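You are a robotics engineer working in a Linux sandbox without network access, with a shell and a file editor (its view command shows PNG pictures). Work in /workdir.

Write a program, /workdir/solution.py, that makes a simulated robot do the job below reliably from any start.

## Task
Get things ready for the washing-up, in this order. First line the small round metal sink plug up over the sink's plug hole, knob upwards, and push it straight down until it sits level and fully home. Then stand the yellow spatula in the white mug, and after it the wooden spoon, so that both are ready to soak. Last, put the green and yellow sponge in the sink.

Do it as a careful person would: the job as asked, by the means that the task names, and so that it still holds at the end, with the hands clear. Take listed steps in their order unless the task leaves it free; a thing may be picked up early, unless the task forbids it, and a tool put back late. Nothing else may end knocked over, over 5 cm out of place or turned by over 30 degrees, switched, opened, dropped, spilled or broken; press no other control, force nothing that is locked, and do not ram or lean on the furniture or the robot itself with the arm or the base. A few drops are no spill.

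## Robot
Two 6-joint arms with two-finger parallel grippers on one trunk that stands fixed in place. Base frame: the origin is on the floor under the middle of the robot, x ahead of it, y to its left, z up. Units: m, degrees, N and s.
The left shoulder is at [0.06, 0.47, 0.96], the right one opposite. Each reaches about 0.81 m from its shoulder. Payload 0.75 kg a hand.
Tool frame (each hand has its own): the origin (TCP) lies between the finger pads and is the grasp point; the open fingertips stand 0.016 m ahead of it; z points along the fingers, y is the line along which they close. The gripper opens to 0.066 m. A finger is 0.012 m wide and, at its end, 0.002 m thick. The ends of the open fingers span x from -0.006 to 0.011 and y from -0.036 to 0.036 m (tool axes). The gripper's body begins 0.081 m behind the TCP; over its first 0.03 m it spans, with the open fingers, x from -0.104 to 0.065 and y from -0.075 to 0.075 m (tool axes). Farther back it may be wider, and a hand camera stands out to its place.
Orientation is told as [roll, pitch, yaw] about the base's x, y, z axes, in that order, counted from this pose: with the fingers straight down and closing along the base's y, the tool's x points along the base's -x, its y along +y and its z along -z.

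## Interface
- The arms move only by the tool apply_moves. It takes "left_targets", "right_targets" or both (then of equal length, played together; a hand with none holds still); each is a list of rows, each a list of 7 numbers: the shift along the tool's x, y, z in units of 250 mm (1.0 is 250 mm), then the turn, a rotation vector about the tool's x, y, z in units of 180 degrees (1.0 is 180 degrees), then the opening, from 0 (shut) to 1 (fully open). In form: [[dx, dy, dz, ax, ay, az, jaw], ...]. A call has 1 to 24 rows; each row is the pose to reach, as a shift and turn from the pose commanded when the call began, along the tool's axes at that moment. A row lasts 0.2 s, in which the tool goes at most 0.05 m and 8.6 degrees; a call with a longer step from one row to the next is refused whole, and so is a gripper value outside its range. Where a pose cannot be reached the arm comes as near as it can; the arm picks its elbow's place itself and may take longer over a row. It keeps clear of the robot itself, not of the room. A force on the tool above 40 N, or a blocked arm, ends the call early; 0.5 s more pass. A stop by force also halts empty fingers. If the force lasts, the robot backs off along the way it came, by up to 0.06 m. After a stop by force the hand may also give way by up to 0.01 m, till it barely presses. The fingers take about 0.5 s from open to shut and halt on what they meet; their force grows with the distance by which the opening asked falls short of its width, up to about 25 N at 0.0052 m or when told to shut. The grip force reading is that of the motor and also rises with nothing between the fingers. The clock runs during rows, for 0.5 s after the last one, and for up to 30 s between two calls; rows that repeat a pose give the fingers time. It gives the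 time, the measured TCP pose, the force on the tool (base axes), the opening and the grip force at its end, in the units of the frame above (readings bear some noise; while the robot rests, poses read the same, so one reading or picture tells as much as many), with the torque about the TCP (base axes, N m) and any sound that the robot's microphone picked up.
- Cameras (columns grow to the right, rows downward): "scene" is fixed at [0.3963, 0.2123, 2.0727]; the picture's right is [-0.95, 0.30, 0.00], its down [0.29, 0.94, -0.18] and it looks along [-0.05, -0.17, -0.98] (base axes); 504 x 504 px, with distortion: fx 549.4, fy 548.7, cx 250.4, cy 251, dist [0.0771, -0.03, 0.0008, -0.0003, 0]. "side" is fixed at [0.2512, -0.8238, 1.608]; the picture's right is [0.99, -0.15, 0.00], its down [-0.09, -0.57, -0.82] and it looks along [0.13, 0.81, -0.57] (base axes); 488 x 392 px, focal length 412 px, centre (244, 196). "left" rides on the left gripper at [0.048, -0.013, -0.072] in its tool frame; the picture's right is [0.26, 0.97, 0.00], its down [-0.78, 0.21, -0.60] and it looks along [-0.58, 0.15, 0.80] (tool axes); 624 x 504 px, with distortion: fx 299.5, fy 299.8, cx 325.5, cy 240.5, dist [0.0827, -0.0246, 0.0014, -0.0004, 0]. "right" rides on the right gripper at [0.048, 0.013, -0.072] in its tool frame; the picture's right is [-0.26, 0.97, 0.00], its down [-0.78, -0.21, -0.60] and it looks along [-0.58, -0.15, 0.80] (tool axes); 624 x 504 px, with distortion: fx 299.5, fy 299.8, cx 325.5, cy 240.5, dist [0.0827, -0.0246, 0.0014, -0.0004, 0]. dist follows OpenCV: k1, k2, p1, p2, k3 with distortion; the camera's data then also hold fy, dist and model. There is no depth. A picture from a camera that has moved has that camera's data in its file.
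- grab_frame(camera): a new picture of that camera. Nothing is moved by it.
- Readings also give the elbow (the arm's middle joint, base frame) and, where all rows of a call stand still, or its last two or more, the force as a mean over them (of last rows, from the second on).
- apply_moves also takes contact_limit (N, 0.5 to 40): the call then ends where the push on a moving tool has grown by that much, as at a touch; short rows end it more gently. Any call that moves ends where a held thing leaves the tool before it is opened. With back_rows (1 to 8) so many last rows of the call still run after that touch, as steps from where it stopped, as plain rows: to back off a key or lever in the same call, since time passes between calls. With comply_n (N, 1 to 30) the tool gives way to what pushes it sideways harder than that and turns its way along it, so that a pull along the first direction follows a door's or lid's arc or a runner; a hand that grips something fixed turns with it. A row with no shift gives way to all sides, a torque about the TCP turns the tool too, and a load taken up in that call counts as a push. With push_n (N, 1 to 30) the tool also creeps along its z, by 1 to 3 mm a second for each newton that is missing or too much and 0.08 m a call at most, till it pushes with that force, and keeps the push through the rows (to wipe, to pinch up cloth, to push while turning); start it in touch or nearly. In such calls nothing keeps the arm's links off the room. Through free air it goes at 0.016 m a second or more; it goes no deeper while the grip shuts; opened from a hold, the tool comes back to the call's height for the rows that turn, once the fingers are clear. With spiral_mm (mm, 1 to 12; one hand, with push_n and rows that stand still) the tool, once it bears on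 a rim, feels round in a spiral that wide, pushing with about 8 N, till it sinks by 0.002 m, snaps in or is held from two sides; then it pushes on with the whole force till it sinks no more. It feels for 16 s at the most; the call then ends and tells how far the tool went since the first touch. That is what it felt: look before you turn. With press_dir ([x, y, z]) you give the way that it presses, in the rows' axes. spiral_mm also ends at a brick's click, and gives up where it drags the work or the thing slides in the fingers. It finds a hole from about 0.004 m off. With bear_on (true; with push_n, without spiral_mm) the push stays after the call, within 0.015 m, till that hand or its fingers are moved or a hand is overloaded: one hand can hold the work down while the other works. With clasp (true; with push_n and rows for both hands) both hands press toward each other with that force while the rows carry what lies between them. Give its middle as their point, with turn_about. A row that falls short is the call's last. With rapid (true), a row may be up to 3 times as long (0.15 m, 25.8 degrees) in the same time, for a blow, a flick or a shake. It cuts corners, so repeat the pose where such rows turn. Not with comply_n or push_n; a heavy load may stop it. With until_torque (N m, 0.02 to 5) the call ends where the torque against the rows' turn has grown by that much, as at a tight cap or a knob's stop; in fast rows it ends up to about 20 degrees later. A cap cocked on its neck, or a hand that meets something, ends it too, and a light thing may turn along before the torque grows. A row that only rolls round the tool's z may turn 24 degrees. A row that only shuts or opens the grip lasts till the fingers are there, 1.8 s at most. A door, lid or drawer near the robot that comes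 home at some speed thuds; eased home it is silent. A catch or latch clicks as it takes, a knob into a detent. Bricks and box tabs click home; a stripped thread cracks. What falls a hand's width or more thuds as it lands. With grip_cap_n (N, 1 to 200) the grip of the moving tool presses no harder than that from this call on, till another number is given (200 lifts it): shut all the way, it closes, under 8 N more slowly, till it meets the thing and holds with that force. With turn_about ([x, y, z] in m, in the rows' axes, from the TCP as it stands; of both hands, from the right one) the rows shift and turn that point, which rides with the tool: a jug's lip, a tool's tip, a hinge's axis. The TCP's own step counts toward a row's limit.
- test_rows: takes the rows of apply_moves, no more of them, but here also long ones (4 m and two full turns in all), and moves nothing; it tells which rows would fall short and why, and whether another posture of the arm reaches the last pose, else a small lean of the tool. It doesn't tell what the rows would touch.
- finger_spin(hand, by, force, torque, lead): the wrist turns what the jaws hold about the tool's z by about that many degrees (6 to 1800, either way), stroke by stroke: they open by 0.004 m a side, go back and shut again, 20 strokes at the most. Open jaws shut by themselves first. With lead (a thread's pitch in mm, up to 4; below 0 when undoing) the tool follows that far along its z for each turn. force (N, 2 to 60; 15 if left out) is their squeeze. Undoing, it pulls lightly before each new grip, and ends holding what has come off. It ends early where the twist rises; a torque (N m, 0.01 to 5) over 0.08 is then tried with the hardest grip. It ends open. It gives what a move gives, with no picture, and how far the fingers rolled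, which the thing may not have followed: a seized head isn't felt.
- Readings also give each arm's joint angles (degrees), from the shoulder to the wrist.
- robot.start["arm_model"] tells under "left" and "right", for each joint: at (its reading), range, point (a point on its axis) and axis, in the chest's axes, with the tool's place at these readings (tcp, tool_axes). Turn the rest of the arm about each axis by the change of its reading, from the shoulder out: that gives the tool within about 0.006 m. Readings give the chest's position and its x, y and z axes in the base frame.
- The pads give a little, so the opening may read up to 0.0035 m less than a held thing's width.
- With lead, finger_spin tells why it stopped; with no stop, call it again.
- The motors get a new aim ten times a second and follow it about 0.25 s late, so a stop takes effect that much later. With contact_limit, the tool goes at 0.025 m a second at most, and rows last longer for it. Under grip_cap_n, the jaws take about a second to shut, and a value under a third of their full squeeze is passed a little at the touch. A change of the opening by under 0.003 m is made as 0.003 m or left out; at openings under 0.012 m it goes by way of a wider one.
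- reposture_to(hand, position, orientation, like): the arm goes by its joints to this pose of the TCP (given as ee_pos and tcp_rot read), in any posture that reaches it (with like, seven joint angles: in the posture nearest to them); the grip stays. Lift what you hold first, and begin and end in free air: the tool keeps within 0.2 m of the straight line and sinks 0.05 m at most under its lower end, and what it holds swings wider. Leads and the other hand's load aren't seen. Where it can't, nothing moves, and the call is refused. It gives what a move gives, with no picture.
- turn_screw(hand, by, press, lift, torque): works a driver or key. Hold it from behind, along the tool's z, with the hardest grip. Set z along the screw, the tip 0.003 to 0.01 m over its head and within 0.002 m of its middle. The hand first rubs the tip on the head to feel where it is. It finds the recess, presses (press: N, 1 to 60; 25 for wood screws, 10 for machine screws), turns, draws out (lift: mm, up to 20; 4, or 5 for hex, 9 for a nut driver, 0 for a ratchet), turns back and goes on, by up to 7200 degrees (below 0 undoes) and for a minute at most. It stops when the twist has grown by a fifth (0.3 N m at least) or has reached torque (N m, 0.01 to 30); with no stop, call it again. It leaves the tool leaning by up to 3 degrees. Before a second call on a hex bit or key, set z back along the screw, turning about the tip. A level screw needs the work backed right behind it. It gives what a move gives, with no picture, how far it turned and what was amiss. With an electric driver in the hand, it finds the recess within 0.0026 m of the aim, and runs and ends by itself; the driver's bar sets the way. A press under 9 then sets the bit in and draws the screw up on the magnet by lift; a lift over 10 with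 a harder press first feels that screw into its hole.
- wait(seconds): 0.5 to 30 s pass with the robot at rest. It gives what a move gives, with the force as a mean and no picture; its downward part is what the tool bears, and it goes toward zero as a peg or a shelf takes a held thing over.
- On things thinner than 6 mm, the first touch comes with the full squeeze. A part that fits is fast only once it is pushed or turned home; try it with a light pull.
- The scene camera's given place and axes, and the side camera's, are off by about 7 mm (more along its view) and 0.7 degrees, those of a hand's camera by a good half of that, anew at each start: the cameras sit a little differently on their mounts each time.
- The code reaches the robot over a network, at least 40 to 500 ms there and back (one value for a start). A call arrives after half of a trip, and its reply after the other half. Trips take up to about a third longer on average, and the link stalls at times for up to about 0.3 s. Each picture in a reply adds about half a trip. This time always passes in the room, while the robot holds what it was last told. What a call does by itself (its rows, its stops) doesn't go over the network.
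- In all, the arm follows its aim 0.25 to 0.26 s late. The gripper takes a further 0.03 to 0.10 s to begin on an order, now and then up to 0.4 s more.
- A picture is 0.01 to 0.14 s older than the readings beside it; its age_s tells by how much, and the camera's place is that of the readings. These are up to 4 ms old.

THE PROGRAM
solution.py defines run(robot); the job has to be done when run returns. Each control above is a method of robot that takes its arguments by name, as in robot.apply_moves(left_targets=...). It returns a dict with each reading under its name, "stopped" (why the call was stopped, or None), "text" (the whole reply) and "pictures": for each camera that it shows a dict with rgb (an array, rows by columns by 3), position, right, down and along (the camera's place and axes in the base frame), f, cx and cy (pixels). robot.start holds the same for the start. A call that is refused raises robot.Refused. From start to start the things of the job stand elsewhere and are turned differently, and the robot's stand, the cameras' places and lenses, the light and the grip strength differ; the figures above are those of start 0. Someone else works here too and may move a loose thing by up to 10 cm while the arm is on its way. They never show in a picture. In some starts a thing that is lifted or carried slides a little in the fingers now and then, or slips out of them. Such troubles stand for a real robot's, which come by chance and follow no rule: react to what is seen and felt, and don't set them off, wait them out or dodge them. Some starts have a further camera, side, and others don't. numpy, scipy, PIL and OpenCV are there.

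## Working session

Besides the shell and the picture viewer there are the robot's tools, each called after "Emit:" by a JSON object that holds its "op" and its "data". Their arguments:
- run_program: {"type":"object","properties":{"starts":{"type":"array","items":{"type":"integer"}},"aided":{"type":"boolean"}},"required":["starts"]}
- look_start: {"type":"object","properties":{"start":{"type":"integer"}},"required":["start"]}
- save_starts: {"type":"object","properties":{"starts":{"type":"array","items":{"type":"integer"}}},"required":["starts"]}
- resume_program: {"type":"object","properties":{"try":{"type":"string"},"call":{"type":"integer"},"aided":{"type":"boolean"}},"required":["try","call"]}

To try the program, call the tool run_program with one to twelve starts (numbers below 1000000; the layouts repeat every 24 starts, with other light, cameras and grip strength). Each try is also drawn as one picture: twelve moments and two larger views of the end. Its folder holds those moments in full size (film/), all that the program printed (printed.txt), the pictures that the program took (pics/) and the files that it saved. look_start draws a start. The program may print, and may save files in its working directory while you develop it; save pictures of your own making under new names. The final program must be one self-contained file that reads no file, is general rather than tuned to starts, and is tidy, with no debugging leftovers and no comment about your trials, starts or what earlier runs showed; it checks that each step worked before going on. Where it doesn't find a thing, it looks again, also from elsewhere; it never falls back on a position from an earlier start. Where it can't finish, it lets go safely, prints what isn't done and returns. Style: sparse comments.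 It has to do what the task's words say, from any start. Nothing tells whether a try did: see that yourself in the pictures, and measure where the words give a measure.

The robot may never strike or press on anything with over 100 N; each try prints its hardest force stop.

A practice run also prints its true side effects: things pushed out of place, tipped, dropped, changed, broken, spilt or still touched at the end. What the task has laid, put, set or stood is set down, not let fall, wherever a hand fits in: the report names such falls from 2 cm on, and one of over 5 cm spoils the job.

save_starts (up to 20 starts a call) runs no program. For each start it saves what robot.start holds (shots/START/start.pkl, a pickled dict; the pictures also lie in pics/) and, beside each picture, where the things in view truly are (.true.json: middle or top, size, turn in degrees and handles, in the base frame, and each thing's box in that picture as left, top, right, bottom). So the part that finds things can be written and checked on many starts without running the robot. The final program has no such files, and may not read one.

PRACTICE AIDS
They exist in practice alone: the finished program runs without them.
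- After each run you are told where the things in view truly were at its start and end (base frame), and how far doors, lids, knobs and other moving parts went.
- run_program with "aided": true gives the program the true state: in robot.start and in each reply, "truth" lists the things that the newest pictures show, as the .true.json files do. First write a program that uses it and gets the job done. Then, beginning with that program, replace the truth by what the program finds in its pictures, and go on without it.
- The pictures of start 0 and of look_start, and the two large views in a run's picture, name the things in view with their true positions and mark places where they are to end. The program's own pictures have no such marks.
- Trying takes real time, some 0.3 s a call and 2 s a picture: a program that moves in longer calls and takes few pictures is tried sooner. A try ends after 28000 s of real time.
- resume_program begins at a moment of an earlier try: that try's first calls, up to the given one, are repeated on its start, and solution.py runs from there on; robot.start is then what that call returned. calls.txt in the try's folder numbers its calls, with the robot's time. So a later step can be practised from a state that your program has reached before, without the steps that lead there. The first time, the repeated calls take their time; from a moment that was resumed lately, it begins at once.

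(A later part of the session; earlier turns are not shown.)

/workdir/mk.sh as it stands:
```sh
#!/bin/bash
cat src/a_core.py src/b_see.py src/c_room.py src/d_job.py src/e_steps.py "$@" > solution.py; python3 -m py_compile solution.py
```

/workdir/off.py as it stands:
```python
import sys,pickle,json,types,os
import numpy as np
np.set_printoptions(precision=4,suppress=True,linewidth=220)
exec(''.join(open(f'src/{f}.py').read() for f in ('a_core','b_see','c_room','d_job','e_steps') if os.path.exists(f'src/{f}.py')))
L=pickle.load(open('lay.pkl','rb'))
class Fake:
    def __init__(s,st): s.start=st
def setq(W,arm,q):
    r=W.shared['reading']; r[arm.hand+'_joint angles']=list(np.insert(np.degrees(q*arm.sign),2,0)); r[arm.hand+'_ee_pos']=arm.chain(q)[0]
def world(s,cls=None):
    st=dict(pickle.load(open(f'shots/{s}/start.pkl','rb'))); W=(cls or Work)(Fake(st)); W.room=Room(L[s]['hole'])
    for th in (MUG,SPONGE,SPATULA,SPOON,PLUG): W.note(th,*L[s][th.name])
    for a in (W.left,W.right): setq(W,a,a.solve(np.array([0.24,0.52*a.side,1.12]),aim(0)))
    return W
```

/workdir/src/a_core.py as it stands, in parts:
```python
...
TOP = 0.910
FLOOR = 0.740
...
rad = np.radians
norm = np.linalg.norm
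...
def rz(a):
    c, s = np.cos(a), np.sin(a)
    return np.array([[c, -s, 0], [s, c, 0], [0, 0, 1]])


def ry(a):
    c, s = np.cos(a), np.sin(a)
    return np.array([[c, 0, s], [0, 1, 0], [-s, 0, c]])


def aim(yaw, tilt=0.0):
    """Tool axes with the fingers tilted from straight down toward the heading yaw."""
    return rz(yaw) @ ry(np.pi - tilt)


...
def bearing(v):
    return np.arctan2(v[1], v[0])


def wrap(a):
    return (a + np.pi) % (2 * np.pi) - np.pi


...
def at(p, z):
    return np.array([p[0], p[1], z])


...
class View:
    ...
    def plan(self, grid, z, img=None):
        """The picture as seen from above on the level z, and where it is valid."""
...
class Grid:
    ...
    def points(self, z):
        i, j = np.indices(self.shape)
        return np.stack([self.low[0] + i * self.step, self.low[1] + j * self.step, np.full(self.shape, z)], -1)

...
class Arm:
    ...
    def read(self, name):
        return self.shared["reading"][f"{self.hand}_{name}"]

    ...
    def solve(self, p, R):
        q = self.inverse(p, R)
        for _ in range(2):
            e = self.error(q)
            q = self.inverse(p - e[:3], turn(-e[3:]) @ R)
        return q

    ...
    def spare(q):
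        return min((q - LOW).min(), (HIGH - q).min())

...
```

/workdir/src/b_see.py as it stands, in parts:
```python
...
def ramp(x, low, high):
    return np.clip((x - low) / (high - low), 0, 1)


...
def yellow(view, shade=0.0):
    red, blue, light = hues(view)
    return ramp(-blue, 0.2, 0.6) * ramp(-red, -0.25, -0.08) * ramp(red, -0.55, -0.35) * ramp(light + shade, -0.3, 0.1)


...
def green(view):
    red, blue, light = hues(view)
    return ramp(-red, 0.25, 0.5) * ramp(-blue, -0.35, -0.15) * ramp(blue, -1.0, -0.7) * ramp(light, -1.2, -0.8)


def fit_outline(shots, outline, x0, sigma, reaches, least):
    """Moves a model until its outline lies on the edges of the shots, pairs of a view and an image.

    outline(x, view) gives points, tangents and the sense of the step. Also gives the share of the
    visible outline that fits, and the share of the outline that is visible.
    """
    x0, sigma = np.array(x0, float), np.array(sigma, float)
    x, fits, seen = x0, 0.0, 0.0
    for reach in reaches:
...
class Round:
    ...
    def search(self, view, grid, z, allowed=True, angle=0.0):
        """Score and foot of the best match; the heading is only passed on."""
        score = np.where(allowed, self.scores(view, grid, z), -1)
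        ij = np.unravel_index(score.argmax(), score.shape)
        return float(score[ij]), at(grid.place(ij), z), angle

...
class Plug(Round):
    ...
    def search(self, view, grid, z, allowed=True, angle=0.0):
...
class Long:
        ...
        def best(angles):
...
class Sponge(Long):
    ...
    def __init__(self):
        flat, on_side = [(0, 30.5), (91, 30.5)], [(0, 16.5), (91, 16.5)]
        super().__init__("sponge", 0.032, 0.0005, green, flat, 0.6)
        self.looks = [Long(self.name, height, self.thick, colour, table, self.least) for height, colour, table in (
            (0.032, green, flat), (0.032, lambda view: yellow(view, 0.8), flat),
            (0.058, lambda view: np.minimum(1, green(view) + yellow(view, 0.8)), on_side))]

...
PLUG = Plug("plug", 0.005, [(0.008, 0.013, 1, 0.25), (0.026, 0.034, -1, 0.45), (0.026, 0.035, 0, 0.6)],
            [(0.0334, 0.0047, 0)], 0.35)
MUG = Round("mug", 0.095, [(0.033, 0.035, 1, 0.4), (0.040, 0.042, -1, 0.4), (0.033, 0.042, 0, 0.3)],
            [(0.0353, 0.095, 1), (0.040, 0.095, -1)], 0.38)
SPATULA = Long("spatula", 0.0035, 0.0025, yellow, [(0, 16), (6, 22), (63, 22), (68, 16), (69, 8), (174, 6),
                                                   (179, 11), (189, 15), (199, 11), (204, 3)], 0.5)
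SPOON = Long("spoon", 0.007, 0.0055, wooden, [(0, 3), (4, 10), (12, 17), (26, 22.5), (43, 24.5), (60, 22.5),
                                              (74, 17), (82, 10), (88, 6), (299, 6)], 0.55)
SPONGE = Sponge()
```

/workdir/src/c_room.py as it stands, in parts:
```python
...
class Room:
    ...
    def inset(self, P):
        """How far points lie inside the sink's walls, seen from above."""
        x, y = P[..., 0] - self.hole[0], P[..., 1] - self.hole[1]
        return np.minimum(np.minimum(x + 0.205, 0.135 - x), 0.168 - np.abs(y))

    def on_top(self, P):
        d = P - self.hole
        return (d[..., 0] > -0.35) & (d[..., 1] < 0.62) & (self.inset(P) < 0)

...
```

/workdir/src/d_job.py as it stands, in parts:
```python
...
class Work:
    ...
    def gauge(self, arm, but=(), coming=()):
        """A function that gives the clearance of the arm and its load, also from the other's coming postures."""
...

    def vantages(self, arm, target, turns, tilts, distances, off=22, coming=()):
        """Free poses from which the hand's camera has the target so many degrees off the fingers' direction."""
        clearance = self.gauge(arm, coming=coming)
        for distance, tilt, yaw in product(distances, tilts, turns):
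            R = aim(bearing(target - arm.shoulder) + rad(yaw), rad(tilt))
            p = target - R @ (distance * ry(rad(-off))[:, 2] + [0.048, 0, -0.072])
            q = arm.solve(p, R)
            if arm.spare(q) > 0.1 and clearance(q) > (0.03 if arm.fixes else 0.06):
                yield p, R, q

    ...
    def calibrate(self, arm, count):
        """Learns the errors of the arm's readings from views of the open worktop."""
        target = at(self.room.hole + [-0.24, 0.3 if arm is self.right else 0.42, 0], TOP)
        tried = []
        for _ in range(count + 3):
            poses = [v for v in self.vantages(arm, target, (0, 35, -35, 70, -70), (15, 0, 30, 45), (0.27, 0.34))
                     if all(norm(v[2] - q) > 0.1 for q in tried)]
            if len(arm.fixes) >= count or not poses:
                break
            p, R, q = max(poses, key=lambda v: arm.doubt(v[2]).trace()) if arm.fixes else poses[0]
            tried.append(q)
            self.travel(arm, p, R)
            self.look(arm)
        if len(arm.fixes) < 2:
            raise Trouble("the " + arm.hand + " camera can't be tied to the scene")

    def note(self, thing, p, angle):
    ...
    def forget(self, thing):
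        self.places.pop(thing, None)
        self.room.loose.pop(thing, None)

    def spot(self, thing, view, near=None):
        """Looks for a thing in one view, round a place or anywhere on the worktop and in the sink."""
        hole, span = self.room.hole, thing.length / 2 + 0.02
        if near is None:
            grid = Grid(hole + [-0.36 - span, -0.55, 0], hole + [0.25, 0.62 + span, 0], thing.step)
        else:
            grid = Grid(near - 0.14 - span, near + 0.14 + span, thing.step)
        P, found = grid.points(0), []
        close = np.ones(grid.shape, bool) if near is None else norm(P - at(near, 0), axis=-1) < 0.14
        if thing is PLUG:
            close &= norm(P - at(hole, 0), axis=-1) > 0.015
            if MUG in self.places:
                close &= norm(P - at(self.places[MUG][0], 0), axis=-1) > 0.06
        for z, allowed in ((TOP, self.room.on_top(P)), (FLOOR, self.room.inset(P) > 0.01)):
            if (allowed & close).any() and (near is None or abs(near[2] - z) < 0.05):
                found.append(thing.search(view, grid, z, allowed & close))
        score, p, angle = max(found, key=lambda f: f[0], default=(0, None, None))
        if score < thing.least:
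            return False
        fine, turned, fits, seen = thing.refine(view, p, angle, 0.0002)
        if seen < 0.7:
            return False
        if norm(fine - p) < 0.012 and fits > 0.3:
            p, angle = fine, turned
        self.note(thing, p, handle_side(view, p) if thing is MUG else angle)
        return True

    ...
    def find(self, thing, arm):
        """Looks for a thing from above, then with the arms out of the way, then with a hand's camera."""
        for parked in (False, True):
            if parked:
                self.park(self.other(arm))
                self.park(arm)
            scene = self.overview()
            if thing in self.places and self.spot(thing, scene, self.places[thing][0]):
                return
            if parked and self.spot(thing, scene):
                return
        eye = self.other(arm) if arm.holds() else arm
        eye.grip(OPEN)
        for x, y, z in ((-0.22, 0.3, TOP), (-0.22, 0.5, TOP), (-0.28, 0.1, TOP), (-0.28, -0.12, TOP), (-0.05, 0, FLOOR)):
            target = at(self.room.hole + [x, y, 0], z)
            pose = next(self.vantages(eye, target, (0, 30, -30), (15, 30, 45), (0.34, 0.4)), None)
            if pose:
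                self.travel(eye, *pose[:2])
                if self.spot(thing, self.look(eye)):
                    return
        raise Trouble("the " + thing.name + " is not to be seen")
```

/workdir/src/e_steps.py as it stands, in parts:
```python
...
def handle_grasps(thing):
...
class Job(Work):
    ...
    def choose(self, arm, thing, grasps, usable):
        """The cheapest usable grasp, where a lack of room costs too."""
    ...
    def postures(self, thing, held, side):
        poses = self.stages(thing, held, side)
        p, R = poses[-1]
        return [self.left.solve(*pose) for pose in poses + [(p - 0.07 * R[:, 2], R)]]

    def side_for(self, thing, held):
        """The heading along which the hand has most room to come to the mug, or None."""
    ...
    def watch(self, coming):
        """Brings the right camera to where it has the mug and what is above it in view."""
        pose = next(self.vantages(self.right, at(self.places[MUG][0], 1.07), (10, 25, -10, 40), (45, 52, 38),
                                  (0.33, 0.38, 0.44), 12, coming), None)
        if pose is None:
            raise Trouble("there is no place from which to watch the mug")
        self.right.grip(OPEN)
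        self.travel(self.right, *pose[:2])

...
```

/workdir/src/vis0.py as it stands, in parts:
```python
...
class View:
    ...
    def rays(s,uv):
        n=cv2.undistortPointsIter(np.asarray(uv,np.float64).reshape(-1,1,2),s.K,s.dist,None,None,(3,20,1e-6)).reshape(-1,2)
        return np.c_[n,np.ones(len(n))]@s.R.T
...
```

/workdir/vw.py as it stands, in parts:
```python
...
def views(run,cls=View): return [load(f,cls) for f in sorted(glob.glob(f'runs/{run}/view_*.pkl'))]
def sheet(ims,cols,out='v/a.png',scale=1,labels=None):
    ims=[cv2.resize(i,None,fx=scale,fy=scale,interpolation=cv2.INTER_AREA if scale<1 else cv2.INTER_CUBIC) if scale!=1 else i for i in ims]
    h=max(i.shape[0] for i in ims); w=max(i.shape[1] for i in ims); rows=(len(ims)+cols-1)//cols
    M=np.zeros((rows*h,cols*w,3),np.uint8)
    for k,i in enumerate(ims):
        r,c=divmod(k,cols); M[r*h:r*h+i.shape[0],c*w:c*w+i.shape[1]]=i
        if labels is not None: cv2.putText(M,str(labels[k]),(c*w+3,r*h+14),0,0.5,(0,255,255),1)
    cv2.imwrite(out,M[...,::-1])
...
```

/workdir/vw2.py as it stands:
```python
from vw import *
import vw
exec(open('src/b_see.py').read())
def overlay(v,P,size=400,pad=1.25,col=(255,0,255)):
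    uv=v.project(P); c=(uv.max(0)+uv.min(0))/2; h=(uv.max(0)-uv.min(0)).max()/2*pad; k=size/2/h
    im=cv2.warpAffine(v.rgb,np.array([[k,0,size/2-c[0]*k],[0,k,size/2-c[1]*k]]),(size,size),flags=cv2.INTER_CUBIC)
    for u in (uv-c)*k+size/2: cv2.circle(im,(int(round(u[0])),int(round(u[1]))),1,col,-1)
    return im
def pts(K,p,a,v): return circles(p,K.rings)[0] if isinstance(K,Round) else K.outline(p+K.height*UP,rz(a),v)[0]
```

View /workdir/v/a.png

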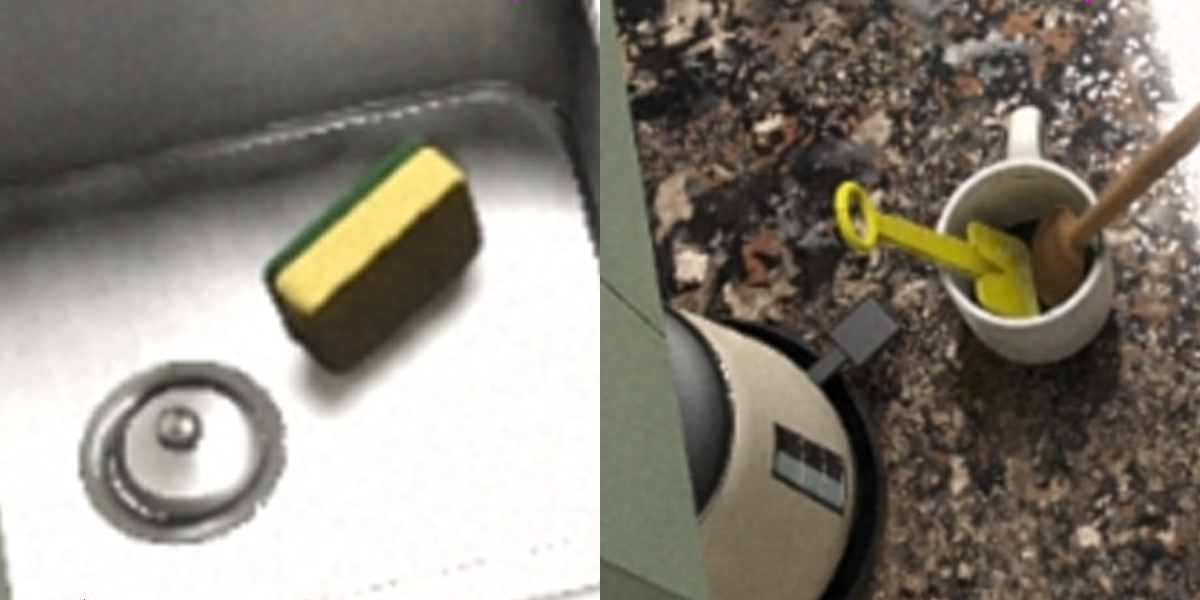

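```bash
cd /workdir; cat > x2.py <<'E'
from off import *
for s in range(24):
    W=world(s,Job); out=f'{s:2d} hole {W.room.hole[:2]} mug {W.places[MUG][0][:2]} '
    W.forget(PLUG); W.left.fixes=W.right.fixes=[]
    for th in (SPATULA,SPOON):
        A=W.left
        g=W.choose(A,th,handle_grasps(th),lambda g:W.side_for(th,g.held) is not None)
        side=W.side_for(th,g.held); W.forget(th)
        P=W.postures(th,g.held,side); setq(W,A,P[0])
        target=at(W.places[MUG][0],1.07); arm=W.right
        cl=W.gauge(arm,coming=P); best=[]
        for distance,tilt,yaw in product((0.33,0.38,0.44,0.5,0.56),(45,52,38,60,68,76),(10,25,-10,40,0,-25)):
            R = aim(bearing(target - arm.shoulder) + rad(yaw), rad(tilt))
            p = target - R @ (distance * ry(rad(-12))[:, 2] + [0.048, 0, -0.072])
            q = arm.solve(p, R)
            if arm.spare(q)>0.1 and cl(q)>0.03: best.append((distance,tilt,yaw))
        out+=f'| {len(best)} {best[:2]}'
    print(out)
E
python3 x2.py
```

```text
 0 hole [ 0.623 -0.21 ] mug [0.4909 0.2479] | 73 [(0.33, 60, 10), (0.33, 60, -10)]| 71 [(0.33, 60, 10), (0.33, 60, -10)]
 1 hole [ 0.673 -0.161] mug [0.53   0.1734] | 86 [(0.33, 52, 10), (0.33, 52, -10)]| 84 [(0.33, 52, 10), (0.33, 52, -10)]
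 2 hole [ 0.623 -0.211] mug [0.4998 0.2541] | 72 [(0.33, 60, 10), (0.33, 60, -10)]| 70 [(0.33, 60, 10), (0.33, 60, -10)]
 3 hole [ 0.573 -0.21 ] mug [0.45   0.1895] | 84 [(0.33, 52, 10), (0.33, 52, -10)]| 84 [(0.33, 52, 10), (0.33, 52, -10)]
 4 hole [ 0.623 -0.211] mug [0.4761 0.0647] | 125 [(0.33, 45, 10), (0.33, 45, 25)]| 124 [(0.33, 45, 10), (0.33, 45, 25)]
 5 hole [ 0.673 -0.26 ] mug [0.5638 0.1809] | 80 [(0.33, 60, 10), (0.33, 60, -10)]| 78 [(0.33, 60, 10), (0.33, 60, -10)]
 6 hole [ 0.623 -0.261] mug [0.4763 0.0805] | 121 [(0.33, 45, 10), (0.33, 45, 25)]| 120 [(0.33, 45, 10), (0.33, 45, 25)]
 7 hole [ 0.573 -0.21 ] mug [0.4572 0.2593] | 72 [(0.33, 60, 10), (0.33, 60, -10)]| 70 [(0.33, 60, 10), (0.33, 60, -10)]
 8 hole [ 0.623 -0.261] mug [0.4888 0.1541] | 97 [(0.33, 52, 10), (0.33, 52, -10)]| 100 [(0.33, 52, 10), (0.33, 52, -10)]
 9 hole [ 0.673 -0.21 ] mug [0.5618 0.0839] | 111 [(0.33, 45, 0), (0.33, 52, 10)]| 109 [(0.33, 45, 0), (0.33, 52, 10)]
10 hole [ 0.673 -0.211] mug [0.5604 0.2183] | 70 [(0.33, 60, 10), (0.33, 60, -10)]| 72 [(0.33, 60, 10), (0.33, 60, -10)]
11 hole [ 0.623 -0.26 ] mug [0.5033 0.0795] | 118 [(0.33, 45, 10), (0.33, 45, -10)]| 117 [(0.33, 45, 10), (0.33, 45, -10)]
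12 hole [ 0.623 -0.211] mug [0.4723 0.0897] | 118 [(0.33, 45, 10), (0.33, 45, -10)]| 118 [(0.33, 45, 10), (0.33, 45, -10)]
13 hole [ 0.673 -0.21 ] mug [0.55   0.1895] | 80 [(0.33, 60, 10), (0.33, 60, 25)]| 78 [(0.33, 60, 10), (0.33, 60, 25)]
14 hole [ 0.623 -0.261] mug [0.4496 0.0431] | 132 [(0.33, 45, 10), (0.33, 45, 25)]| 132 [(0.33, 45, 10), (0.33, 45, 25)]
15 hole [ 0.573 -0.211] mug [0.4322 0.0765] | 124 [(0.33, 45, 10), (0.33, 45, -10)]| 124 [(0.33, 45, 10), (0.33, 45, -10)]
16 hole [ 0.623 -0.11 ] mug [0.5176 0.2357] | 73 [(0.33, 60, 10), (0.33, 60, -10)]| 71 [(0.33, 60, 10), (0.33, 60, -10)]
17 hole [ 0.573 -0.261] mug [0.3885 0.0413] | 131 [(0.33, 45, 10), (0.33, 45, 25)]| 130 [(0.33, 45, 10), (0.33, 45, 25)]
18 hole [ 0.623 -0.211] mug [0.4944 0.3063] | 61 [(0.33, 60, 0), (0.33, 68, 10)]| 60 [(0.33, 60, 0), (0.33, 68, 10)]
19 hole [ 0.673 -0.16 ] mug [0.5643 0.3054] | 49 [(0.33, 68, 10), (0.33, 68, -10)]| 46 [(0.33, 68, 10), (0.33, 68, 0)]
20 hole [ 0.573 -0.16 ] mug [0.461  0.1137] | 108 [(0.33, 45, 10), (0.33, 45, -10)]| 108 [(0.33, 45, 10), (0.33, 45, -10)]
21 hole [ 0.573 -0.261] mug [0.4539 0.0982] | 106 [(0.33, 45, 10), (0.33, 45, -10)]| 105 [(0.33, 45, 10), (0.33, 45, -10)]
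22 hole [ 0.573 -0.211] mug [0.4222 0.0523] | 132 [(0.33, 45, 10), (0.33, 45, 25)]| 132 [(0.33, 45, 10), (0.33, 45, 25)]
23 hole [ 0.623 -0.211] mug [0.4724 0.3011] | 70 [(0.33, 60, 10), (0.33, 60, -10)]| 68 [(0.33, 60, 10), (0.33, 60, -10)]
```

```bash
cd /workdir; cat > x2.py <<'E'
from off import *
for s,dy in ((0,0),(2,0),(5,0),(10,0),(16,0),(18,0),(19,0),(23,0),(19,0.1),(18,0.1)):
    W=world(s,Job); 
    p,a=W.places[MUG]; W.note(MUG,p+[-dy/2,dy,0],a)
    out=f'{s:2d} hole {W.room.hole[:2]} mug {W.places[MUG][0][:2]} '
    W.forget(PLUG); W.left.fixes=W.right.fixes=[]
    for th in (SPATULA,):
        A=W.left
        try: g=W.choose(A,th,handle_grasps(th),lambda g:W.side_for(th,g.held) is not None)
        except Trouble: print(out,'none'); continue
        side=W.side_for(th,g.held); W.forget(th)
        P=W.postures(th,g.held,side); setq(W,A,P[0])
        target=at(W.places[MUG][0],1.07); arm=W.right
        cl=W.gauge(arm,coming=P); 
        for tilt in (45,48,52,56,60):
          best=[]
          for distance,yaw in product(np.arange(0.33,0.7,0.03),(10,25,-10,40,0,-25)):
            R = aim(bearing(target - arm.shoulder) + rad(yaw), rad(tilt))
            p = target - R @ (distance * ry(rad(-12))[:, 2] + [0.048, 0, -0.072])
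            q = arm.solve(p, R)
            if arm.spare(q)>0.1 and cl(q)>0.03: best.append((round(distance,2),yaw))
          out+=f'| {tilt}: {best[0] if best else None}'
    print(out)
E
python3 x2.py | sed 's/np.float64//g'
cat > x1.py <<'E'
from vw2 import *
V=views('024_start8')
ids=[i for i,v in enumerate(V) if v.tag=='right' and v.held[0] is not None]
print(ids)
sheet([V[i].rgb for i in ids[:6]],3,scale=0.7,labels=ids)
E
python3 x1.py
```

```text
 0 hole [ 0.623 -0.21 ] mug [0.4909 0.2479] | 45: None| 48: None| 52: ((0.39), 10)| 56: ((0.33), 10)| 60: ((0.33), 10)
 2 hole [ 0.623 -0.211] mug [0.4998 0.2541] | 45: None| 48: None| 52: ((0.39), 0)| 56: ((0.33), 10)| 60: ((0.33), 10)
 5 hole [ 0.673 -0.26 ] mug [0.5638 0.1809] | 45: None| 48: ((0.48), 0)| 52: ((0.36), 10)| 56: ((0.33), 10)| 60: ((0.33), 10)
10 hole [ 0.673 -0.211] mug [0.5604 0.2183] | 45: None| 48: None| 52: ((0.39), 0)| 56: ((0.33), 0)| 60: ((0.33), 10)
16 hole [ 0.623 -0.11 ] mug [0.5176 0.2357] | 45: None| 48: None| 52: ((0.39), 0)| 56: ((0.33), 10)| 60: ((0.33), 10)
18 hole [ 0.623 -0.211] mug [0.4944 0.3063] | 45: None| 48: None| 52: ((0.48), 0)| 56: ((0.39), 0)| 60: ((0.33), 0)
19 hole [ 0.673 -0.16 ] mug [0.5643 0.3054] | 45: None| 48: None| 52: ((0.6), 0)| 56: ((0.45), 0)| 60: ((0.39), 0)
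23 hole [ 0.623 -0.211] mug [0.4724 0.3011] | 45: None| 48: None| 52: ((0.45), 0)| 56: ((0.36), 0)| 60: ((0.33), 10)
19 hole [ 0.673 -0.16 ] mug [0.5143 0.4054] | 45: None| 48: None| 52: None| 56: ((0.57), 0)| 60: ((0.48), 0)
18 hole [ 0.623 -0.211] mug [0.4444 0.4063] | 45: None| 48: None| 52: None| 56: ((0.51), 0)| 60: ((0.42), 0)
[28, 29, 30, 31, 32, 42, 43, 44, 45, 46, 51, 52, 53]
```

View /workdir/v/a.png

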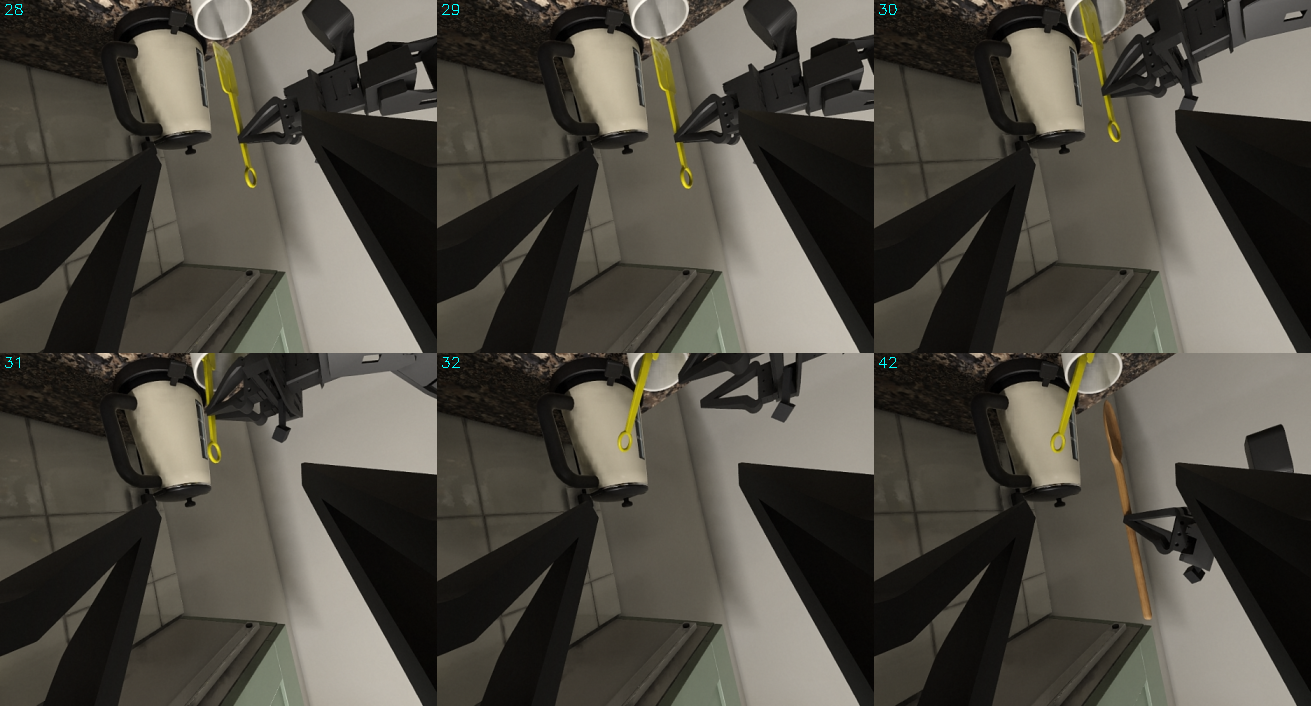

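```bash
cd /workdir; grep -E "view (28|29|30|42) " runs/024_start8/log.txt | cut -c1-150; cat > x2.py <<'E'
from off import *
for s,dy in [(k,0) for k in range(24)]+[(19,0.1),(18,0.1),(17,-0.03)]:
    W=world(s,Job); 
    p,a=W.places[MUG]; W.note(MUG,p+[-dy/2,dy,0],a)
    out=f'{s:2d} mug {W.places[MUG][0][:2]} '
    W.forget(PLUG); W.left.fixes=W.right.fixes=[]
    for th in (SPATULA,):
        A=W.left
        try: g=W.choose(A,th,handle_grasps(th),lambda g:W.side_for(th,g.held) is not None)
        except Trouble: print(out,'none'); continue
        side=W.side_for(th,g.held); W.forget(th)
        P=W.postures(th,g.held,side); setq(W,A,P[0])
        target=at(W.places[MUG][0],1.05); arm=W.right
        cl=W.gauge(arm,coming=P); 
        for roll,off in ((90,40),(-90,40),(180,25)):
          best=[]
          for distance,tilt,yaw in product(np.arange(0.30,0.7,0.04),(60,66),(10,25,0,-10,40,-25)):
            S = aim(bearing(target - arm.shoulder) + rad(yaw), rad(tilt))@rz(rad(roll)); R=S@ry(rad(off))
            p = target - distance*S[:,2]-R @ [0.048, 0, -0.072]
            q = arm.solve(p, R)
            if arm.spare(q)>0.1 and cl(q)>0.04: best.append((round(distance,2),tilt,yaw,np.degrees(q).round().astype(int).tolist(),round(np.degrees(wrap(bearing(S[:,2])-side))))); break
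          out+=f'| {best[0] if best else None}'
    print(out)
E
python3 x2.py | sed 's/np.float64//g'
cat > x1.py <<'E'
from vw2 import *
import glob
ims=[]
for r in ('020_start2','021_start2','022_start2','023_start2','024_start1','024_start8'):
    V=[v for v in views(r) if v.tag=='scene']
    if not V: continue
    v=V[-1]; t=v.truth.get('sponge') if hasattr(v,'truth') else None
    if not t: continue
    p=np.array(t[0]); g=Grid(p-0.08,p+0.08,0.0008)
    f=lambda m:np.repeat((v.plan(g,0.8,m.astype(np.float32))[0]*255).astype(np.uint8)[...,None],3,2)
    ims+=[v.plan(g,0.8)[0],f(green(v)),f(yellow(v,0.8)),f(yellow(v))]
    print(r,p,[round(l.search(v,Grid(p-0.1,p+0.1,0.003),0.74)[0],2) for l in SPONGE.looks])
sheet(ims,8)
E
python3 x1.py
```

```text
  view 28 right t 185.5  fixed False tcp [ 0.3977 -0.0479  1.2125] innov [0.2 0.4 0.5] [ 0.2 -0.  -0. ]
  view 29 right t 189.5  fixed False tcp [ 0.3978 -0.0476  1.2131] innov [0.1 0.1 0.1] [ 0. -0. -0.]
  view 30 right t 194.4  fixed False tcp [ 0.3979 -0.0471  1.2132] innov [-0.1  0.1 -0.1] [ 0. -0.  0.]
  view 42 right t 250.8  fixed False tcp [ 0.3903 -0.0451  1.2122] innov [ 0.5  0.4 -1.3] [-0.1  0.1 -0. ]
 0 mug [0.4909 0.2479] | ((0.3), 66, 0, [46, 34, 52, 66, 60, 33], 61)| ((0.3), 60, 10, [66, 33, 47, -51, 52, -55], 71)| ((0.3), 60, 10, [50, 21, 80, 106, 19, 71], 71)
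 1 mug [0.53   0.1734] | ((0.3), 66, 10, [34, 34, 51, 70, 75, 26], 71)| ((0.3), 60, 10, [61, 22, 65, -55, 48, -47], 71)| ((0.3), 60, 10, [44, 13, 91, 115, 21, 62], 71)
 2 mug [0.4998 0.2541] | ((0.3), 66, 0, [46, 37, 47, 65, 60, 35], 60)| ((0.3), 60, 10, [66, 36, 41, -49, 53, -58], 70)| ((0.3), 60, 10, [50, 23, 77, 103, 19, 75], 70)
 3 mug [0.45   0.1895] | ((0.3), 60, 10, [39, 32, 49, 65, 79, 35], 80)| ((0.3), 60, 10, [68, 15, 75, -58, 47, -43], 80)| ((0.3), 60, 10, [49, 8, 99, 118, 23, 58], 80)
 4 mug [0.4761 0.0647] | ((0.3), 60, 10, [28, 12, 79, 67, 79, 24], 81)| ((0.3), 60, 10, [62, -2, 97, -64, 46, -35], 81)| ((0.3), 60, 10, [39, -8, 118, 120, 27, 55], 81)
 5 mug [0.5638 0.1809] | ((0.34), 60, 0, [38, 27, 53, 59, 66, 44], 57)| ((0.3), 60, 25, [49, 26, 58, -28, 33, -80], 82)| ((0.3), 60, 10, [43, 18, 84, 110, 20, 67], 67)
 6 mug [0.4763 0.0805] | ((0.3), 60, 10, [29, 15, 76, 67, 78, 25], 81)| ((0.3), 60, 10, [63, 1, 94, -63, 46, -36], 81)| ((0.3), 60, 10, [40, -6, 115, 121, 26, 54], 81)
 7 mug [0.4572 0.2593] | ((0.3), 66, 0, [48, 32, 55, 67, 59, 31], 64)| ((0.3), 60, 10, [69, 31, 51, -51, 51, -54], 74)| ((0.3), 60, 10, [53, 19, 82, 108, 20, 70], 74)
 8 mug [0.4888 0.1541] | ((0.3), 60, 10, [35, 29, 53, 65, 79, 34], 67)| ((0.3), 60, 25, [52, 12, 80, -34, 26, -73], 82)| ((0.3), 60, 10, [45, 6, 101, 119, 23, 57], 67)
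 9 mug [0.5618 0.0839] | ((0.3), 60, 10, [27, 27, 57, 65, 79, 32], 70)| ((0.3), 60, 10, [56, 11, 80, -60, 46, -41], 70)| ((0.3), 60, 10, [37, 4, 103, 120, 24, 56], 70)
10 mug [0.5604 0.2183] | ((0.34), 66, 0, [40, 28, 58, 67, 60, 32], 46)| ((0.3), 60, 25, [51, 35, 44, -25, 38, -84], 71)| ((0.3), 60, 25, [36, 36, 56, 84, 44, 94], 71)
11 mug [0.5033 0.0795] | ((0.3), 60, 10, [28, 18, 71, 67, 78, 27], 77)| ((0.3), 60, 10, [61, 4, 91, -62, 46, -37], 77)| ((0.3), 60, 10, [39, -3, 112, 121, 26, 54], 77)
12 mug [0.4723 0.0897] | ((0.3), 60, 10, [30, 16, 74, 67, 78, 25], 81)| ((0.3), 60, 10, [63, 1, 93, -63, 46, -36], 81)| ((0.3), 60, 10, [41, -5, 114, 121, 26, 54], 81)
13 mug [0.55   0.1895] | ((0.34), 60, 0, [39, 27, 53, 60, 66, 44], 58)| ((0.3), 60, 25, [50, 26, 58, -28, 32, -80], 83)| ((0.3), 60, 10, [45, 18, 85, 110, 20, 67], 68)
14 mug [0.4496 0.0431] | ((0.3), 60, 10, [27, 6, 87, 68, 80, 21], 85)| ((0.3), 60, 10, [64, -8, 104, -65, 47, -34], 85)| ((0.3), 60, 10, [38, -14, 124, 118, 28, 56], 85)
15 mug [0.4322 0.0765] | ((0.3), 60, 10, [31, 9, 83, 68, 79, 22], 87)| ((0.3), 60, 10, [66, -5, 101, -64, 46, -34], 87)| ((0.3), 60, 10, [42, -11, 121, 120, 28, 55], 87)
16 mug [0.5176 0.2357] | ((0.3), 66, 0, [44, 35, 50, 65, 60, 34], 59)| ((0.3), 60, 10, [64, 34, 45, -50, 52, -56], 69)| ((0.3), 60, 10, [49, 21, 79, 105, 19, 73], 69)
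17 mug [0.3885 0.0413] | ((0.3), 60, 10, [29, 0, 95, 68, 81, 18], 95)| ((0.3), 60, 10, [70, -15, 111, -65, 48, -33], 95)| ((0.3), 60, 10, [40, -21, 130, 115, 30, 59], 95)
18 mug [0.4944 0.3063] | ((0.34), 66, -10, [55, 31, 53, 57, 45, 45], 46)| ((0.34), 66, 10, [67, 31, 53, -57, 45, -45], 66)| ((0.3), 66, 10, [53, 31, 71, 125, 22, 53], 66)
19 mug [0.5643 0.3054] | ((0.38), 66, -10, [52, 32, 49, 54, 46, 49], 40)| ((0.38), 66, 10, [62, 32, 49, -54, 46, -49], 60)| ((0.3), 66, 10, [49, 39, 57, 112, 19, 67], 60)
20 mug [0.461  0.1137] | ((0.3), 60, 0, [39, 9, 83, 66, 62, 30], 72)| ((0.3), 60, 10, [65, 4, 90, -62, 46, -37], 82)| ((0.3), 60, 10, [44, -3, 112, 121, 26, 54], 82)
21 mug [0.4539 0.0982] | ((0.3), 60, 10, [32, 15, 75, 67, 78, 25], 84)| ((0.3), 60, 10, [65, 1, 94, -63, 46, -36], 84)| ((0.3), 60, 10, [43, -6, 115, 121, 26, 54], 84)
22 mug [0.4222 0.0523] | ((0.3), 60, 10, [29, 5, 89, 68, 80, 20], 89)| ((0.3), 60, 10, [67, -9, 106, -65, 47, -34], 89)| ((0.3), 60, 10, [40, -16, 125, 118, 29, 57], 89)
23 mug [0.4724 0.3011] | ((0.34), 66, 0, [49, 35, 47, 64, 61, 37], 59)| ((0.3), 66, 10, [68, 37, 46, -56, 46, -46], 69)| ((0.3), 60, 10, [54, 28, 68, 93, 18, 86], 69)
19 mug [0.5143 0.4054] | ((0.46), 66, -10, [59, 30, 46, 49, 49, 56], 36)| ((0.46), 66, 10, [66, 30, 46, -49, 49, -56], 56)| ((0.38), 66, 10, [54, 36, 56, 100, 19, 80], 56)
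18 mug [0.4444 0.4063] | ((0.42), 66, -10, [62, 31, 47, 51, 47, 53], 41)| ((0.42), 66, 10, [71, 31, 47, -51, 47, -53], 61)| ((0.34), 66, 10, [58, 38, 56, 105, 19, 74], 61)
17 mug [0.4035 0.0113] | ((0.3), 60, 10, [24, -3, 98, 68, 82, 18], 93)| ((0.3), 60, 10, [68, -18, 113, -65, 49, -33], 93)| ((0.3), 60, 10, [36, -24, 133, 112, 31, 62], 93)
024_start1 [ 0.577 -0.216  0.773] [0.05, 0.44, 0.68]
024_start8 [ 0.52  -0.316  0.773] [0.03, 0.37, 0.57]
```

View /workdir/v/a.png

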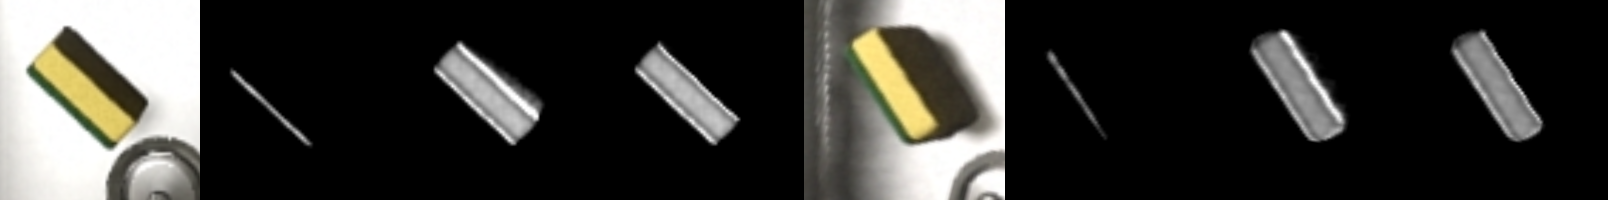

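```bash
cd /workdir; rm -rf src_bak2; cp -r src src_bak2; python3 - <<'E'
import re
def sub(f,a,b):
    s=open(f).read(); assert s.count(a)==1,(f,a,s.count(a)); open(f,'w').write(s.replace(a,b))
sub('src/b_see.py','''def fit_outline(shots''','''def foam(view):
    return ramp(yellow(view, 0.4), 0.1, 0.5)


def fit_outline(shots''')
sub('src/b_see.py','''            (0.032, green, flat), (0.032, lambda view: yellow(view, 0.8), flat),
            (0.058, lambda view: np.minimum(1, green(view) + yellow(view, 0.8)), on_side))]''','''            (0.032, green, flat), (0.032, foam, flat),
            (0.058, lambda view: np.minimum(1, green(view) + foam(view)), on_side))]''')
sub('src/d_job.py','''    def vantages(self, arm, target, turns, tilts, distances, off=22, coming=()):
        """Free poses from which the hand's camera has the target so many degrees off the fingers' direction."""
        clearance = self.gauge(arm, coming=coming)
        for distance, tilt, yaw in product(distances, tilts, turns):
            R = aim(bearing(target - arm.shoulder) + rad(yaw), rad(tilt))
            p = target - R @ (distance * ry(rad(-off))[:, 2] + [0.048, 0, -0.072])
''','''    def vantages(self, arm, target, turns, tilts, distances, roll=0, off=22, coming=()):
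        """Free poses from which the hand's camera has the target so many degrees off the fingers' direction."""
        clearance = self.gauge(arm, coming=coming)
        for distance, tilt, yaw in product(distances, tilts, turns):
            sight = aim(bearing(target - arm.shoulder) + rad(yaw), rad(tilt)) @ rz(rad(roll))
            R = sight @ ry(rad(off))
            p = target - distance * sight[:, 2] - R @ [0.048, 0, -0.072]
''')
sub('src/d_job.py','(15, 0, 30, 45), (0.27, 0.34))','(37, 22, 52, 67), (0.27, 0.34))')
sub('src/d_job.py','(15, 30, 45), (0.34, 0.4))','(37, 52, 67), (0.34, 0.4))')
sub('src/d_job.py','''            close &= norm(P - at(hole, 0), axis=-1) > 0.015
            if MUG in self.places:
                close &= norm(P - at(self.places[MUG][0], 0), axis=-1) > 0.06
''','''            close &= norm(P - at(hole, 0), axis=-1) > 0.015
        if thing in (PLUG, SPONGE) and MUG in self.places:
            close &= norm(P - at(self.places[MUG][0], 0), axis=-1) > 0.065
''')
sub('src/e_steps.py','''at(self.places[MUG][0], 1.07), (10, 25, -10, 40), (45, 52, 38),
                                  (0.33, 0.38, 0.44), 12, coming), None)''','''at(self.places[MUG][0], 1.05), (10, 25, 0, -10), (60, 66),
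                                  np.arange(0.3, 0.55, 0.04), -90, 40, coming), None)''')
E
cat > x1.py <<'E'
from vw2 import *
for r in ('024_start1','024_start8'):
    V=[v for v in views(r) if v.tag=='scene']
    v=V[-1]; t=v.truth.get('sponge')
    p=np.array(t[0]); 
    print(r,p,[round(l.search(v,Grid(p-0.1,p+0.1,0.003),0.74)[0],2) for l in SPONGE.looks])
    for v in (V[0],V[-1]):
        g=Grid((0.2,-0.7),(0.8,0.5),0.003); m=v.places.get('mug',V[-1].places['mug'])[0]; ok=norm(g.points(0)-at(m,0),axis=-1)>0.065
        print([(round(f[0],2),f[1]) for f in (l.search(v,g,0.91,ok) for l in SPONGE.looks)], v.truth.get('sponge'),v.truth.get('spatula')) if v.tone is not None else 0
E
python3 x1.py; ./mk.sh src/dev.py
```

```text
024_start1 [ 0.577 -0.216  0.773] [0.05, 0.61, 0.97]
[(0.14, array([ 0.701, -0.511,  0.91 ])), (0.47, array([ 0.527, -0.196,  0.91 ])), (0.84, array([ 0.524, -0.199,  0.91 ]))] ((0.577, -0.216, 0.773), None, None) ((0.563, 0.166, 1.011), -13.0, 65)
024_start8 [ 0.52  -0.316  0.773] [0.03, 0.59, 0.95]
[(0.14, array([ 0.797, -0.367,  0.91 ])), (0.47, array([ 0.503, -0.235,  0.91 ])), (0.84, array([ 0.503, -0.22 ,  0.91 ]))] ((0.52, -0.316, 0.773), None, None) ((0.524, 0.152, 1.015), -2.0, 71)
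```

```bash
cd /workdir; python3 - <<'E'
def sub(f,a,b):
    s=open(f).read(); assert s.count(a)==1,(f,a,s.count(a)); open(f,'w').write(s.replace(a,b))
sub('src/d_job.py','''        for z, allowed in ((TOP, self.room.on_top(P)), (FLOOR, self.room.inset(P) > 0.01)):
''','''        opening = self.room.inset(P + (view.p - P) * (TOP - FLOOR) / (view.p[2] - FLOOR)) > -0.01
        for z, allowed in ((TOP, self.room.on_top(P)), (FLOOR, opening & (self.room.inset(P) > 0.01))):
''')
E
./mk.sh src/dev.py
```

```text
(no output)
```

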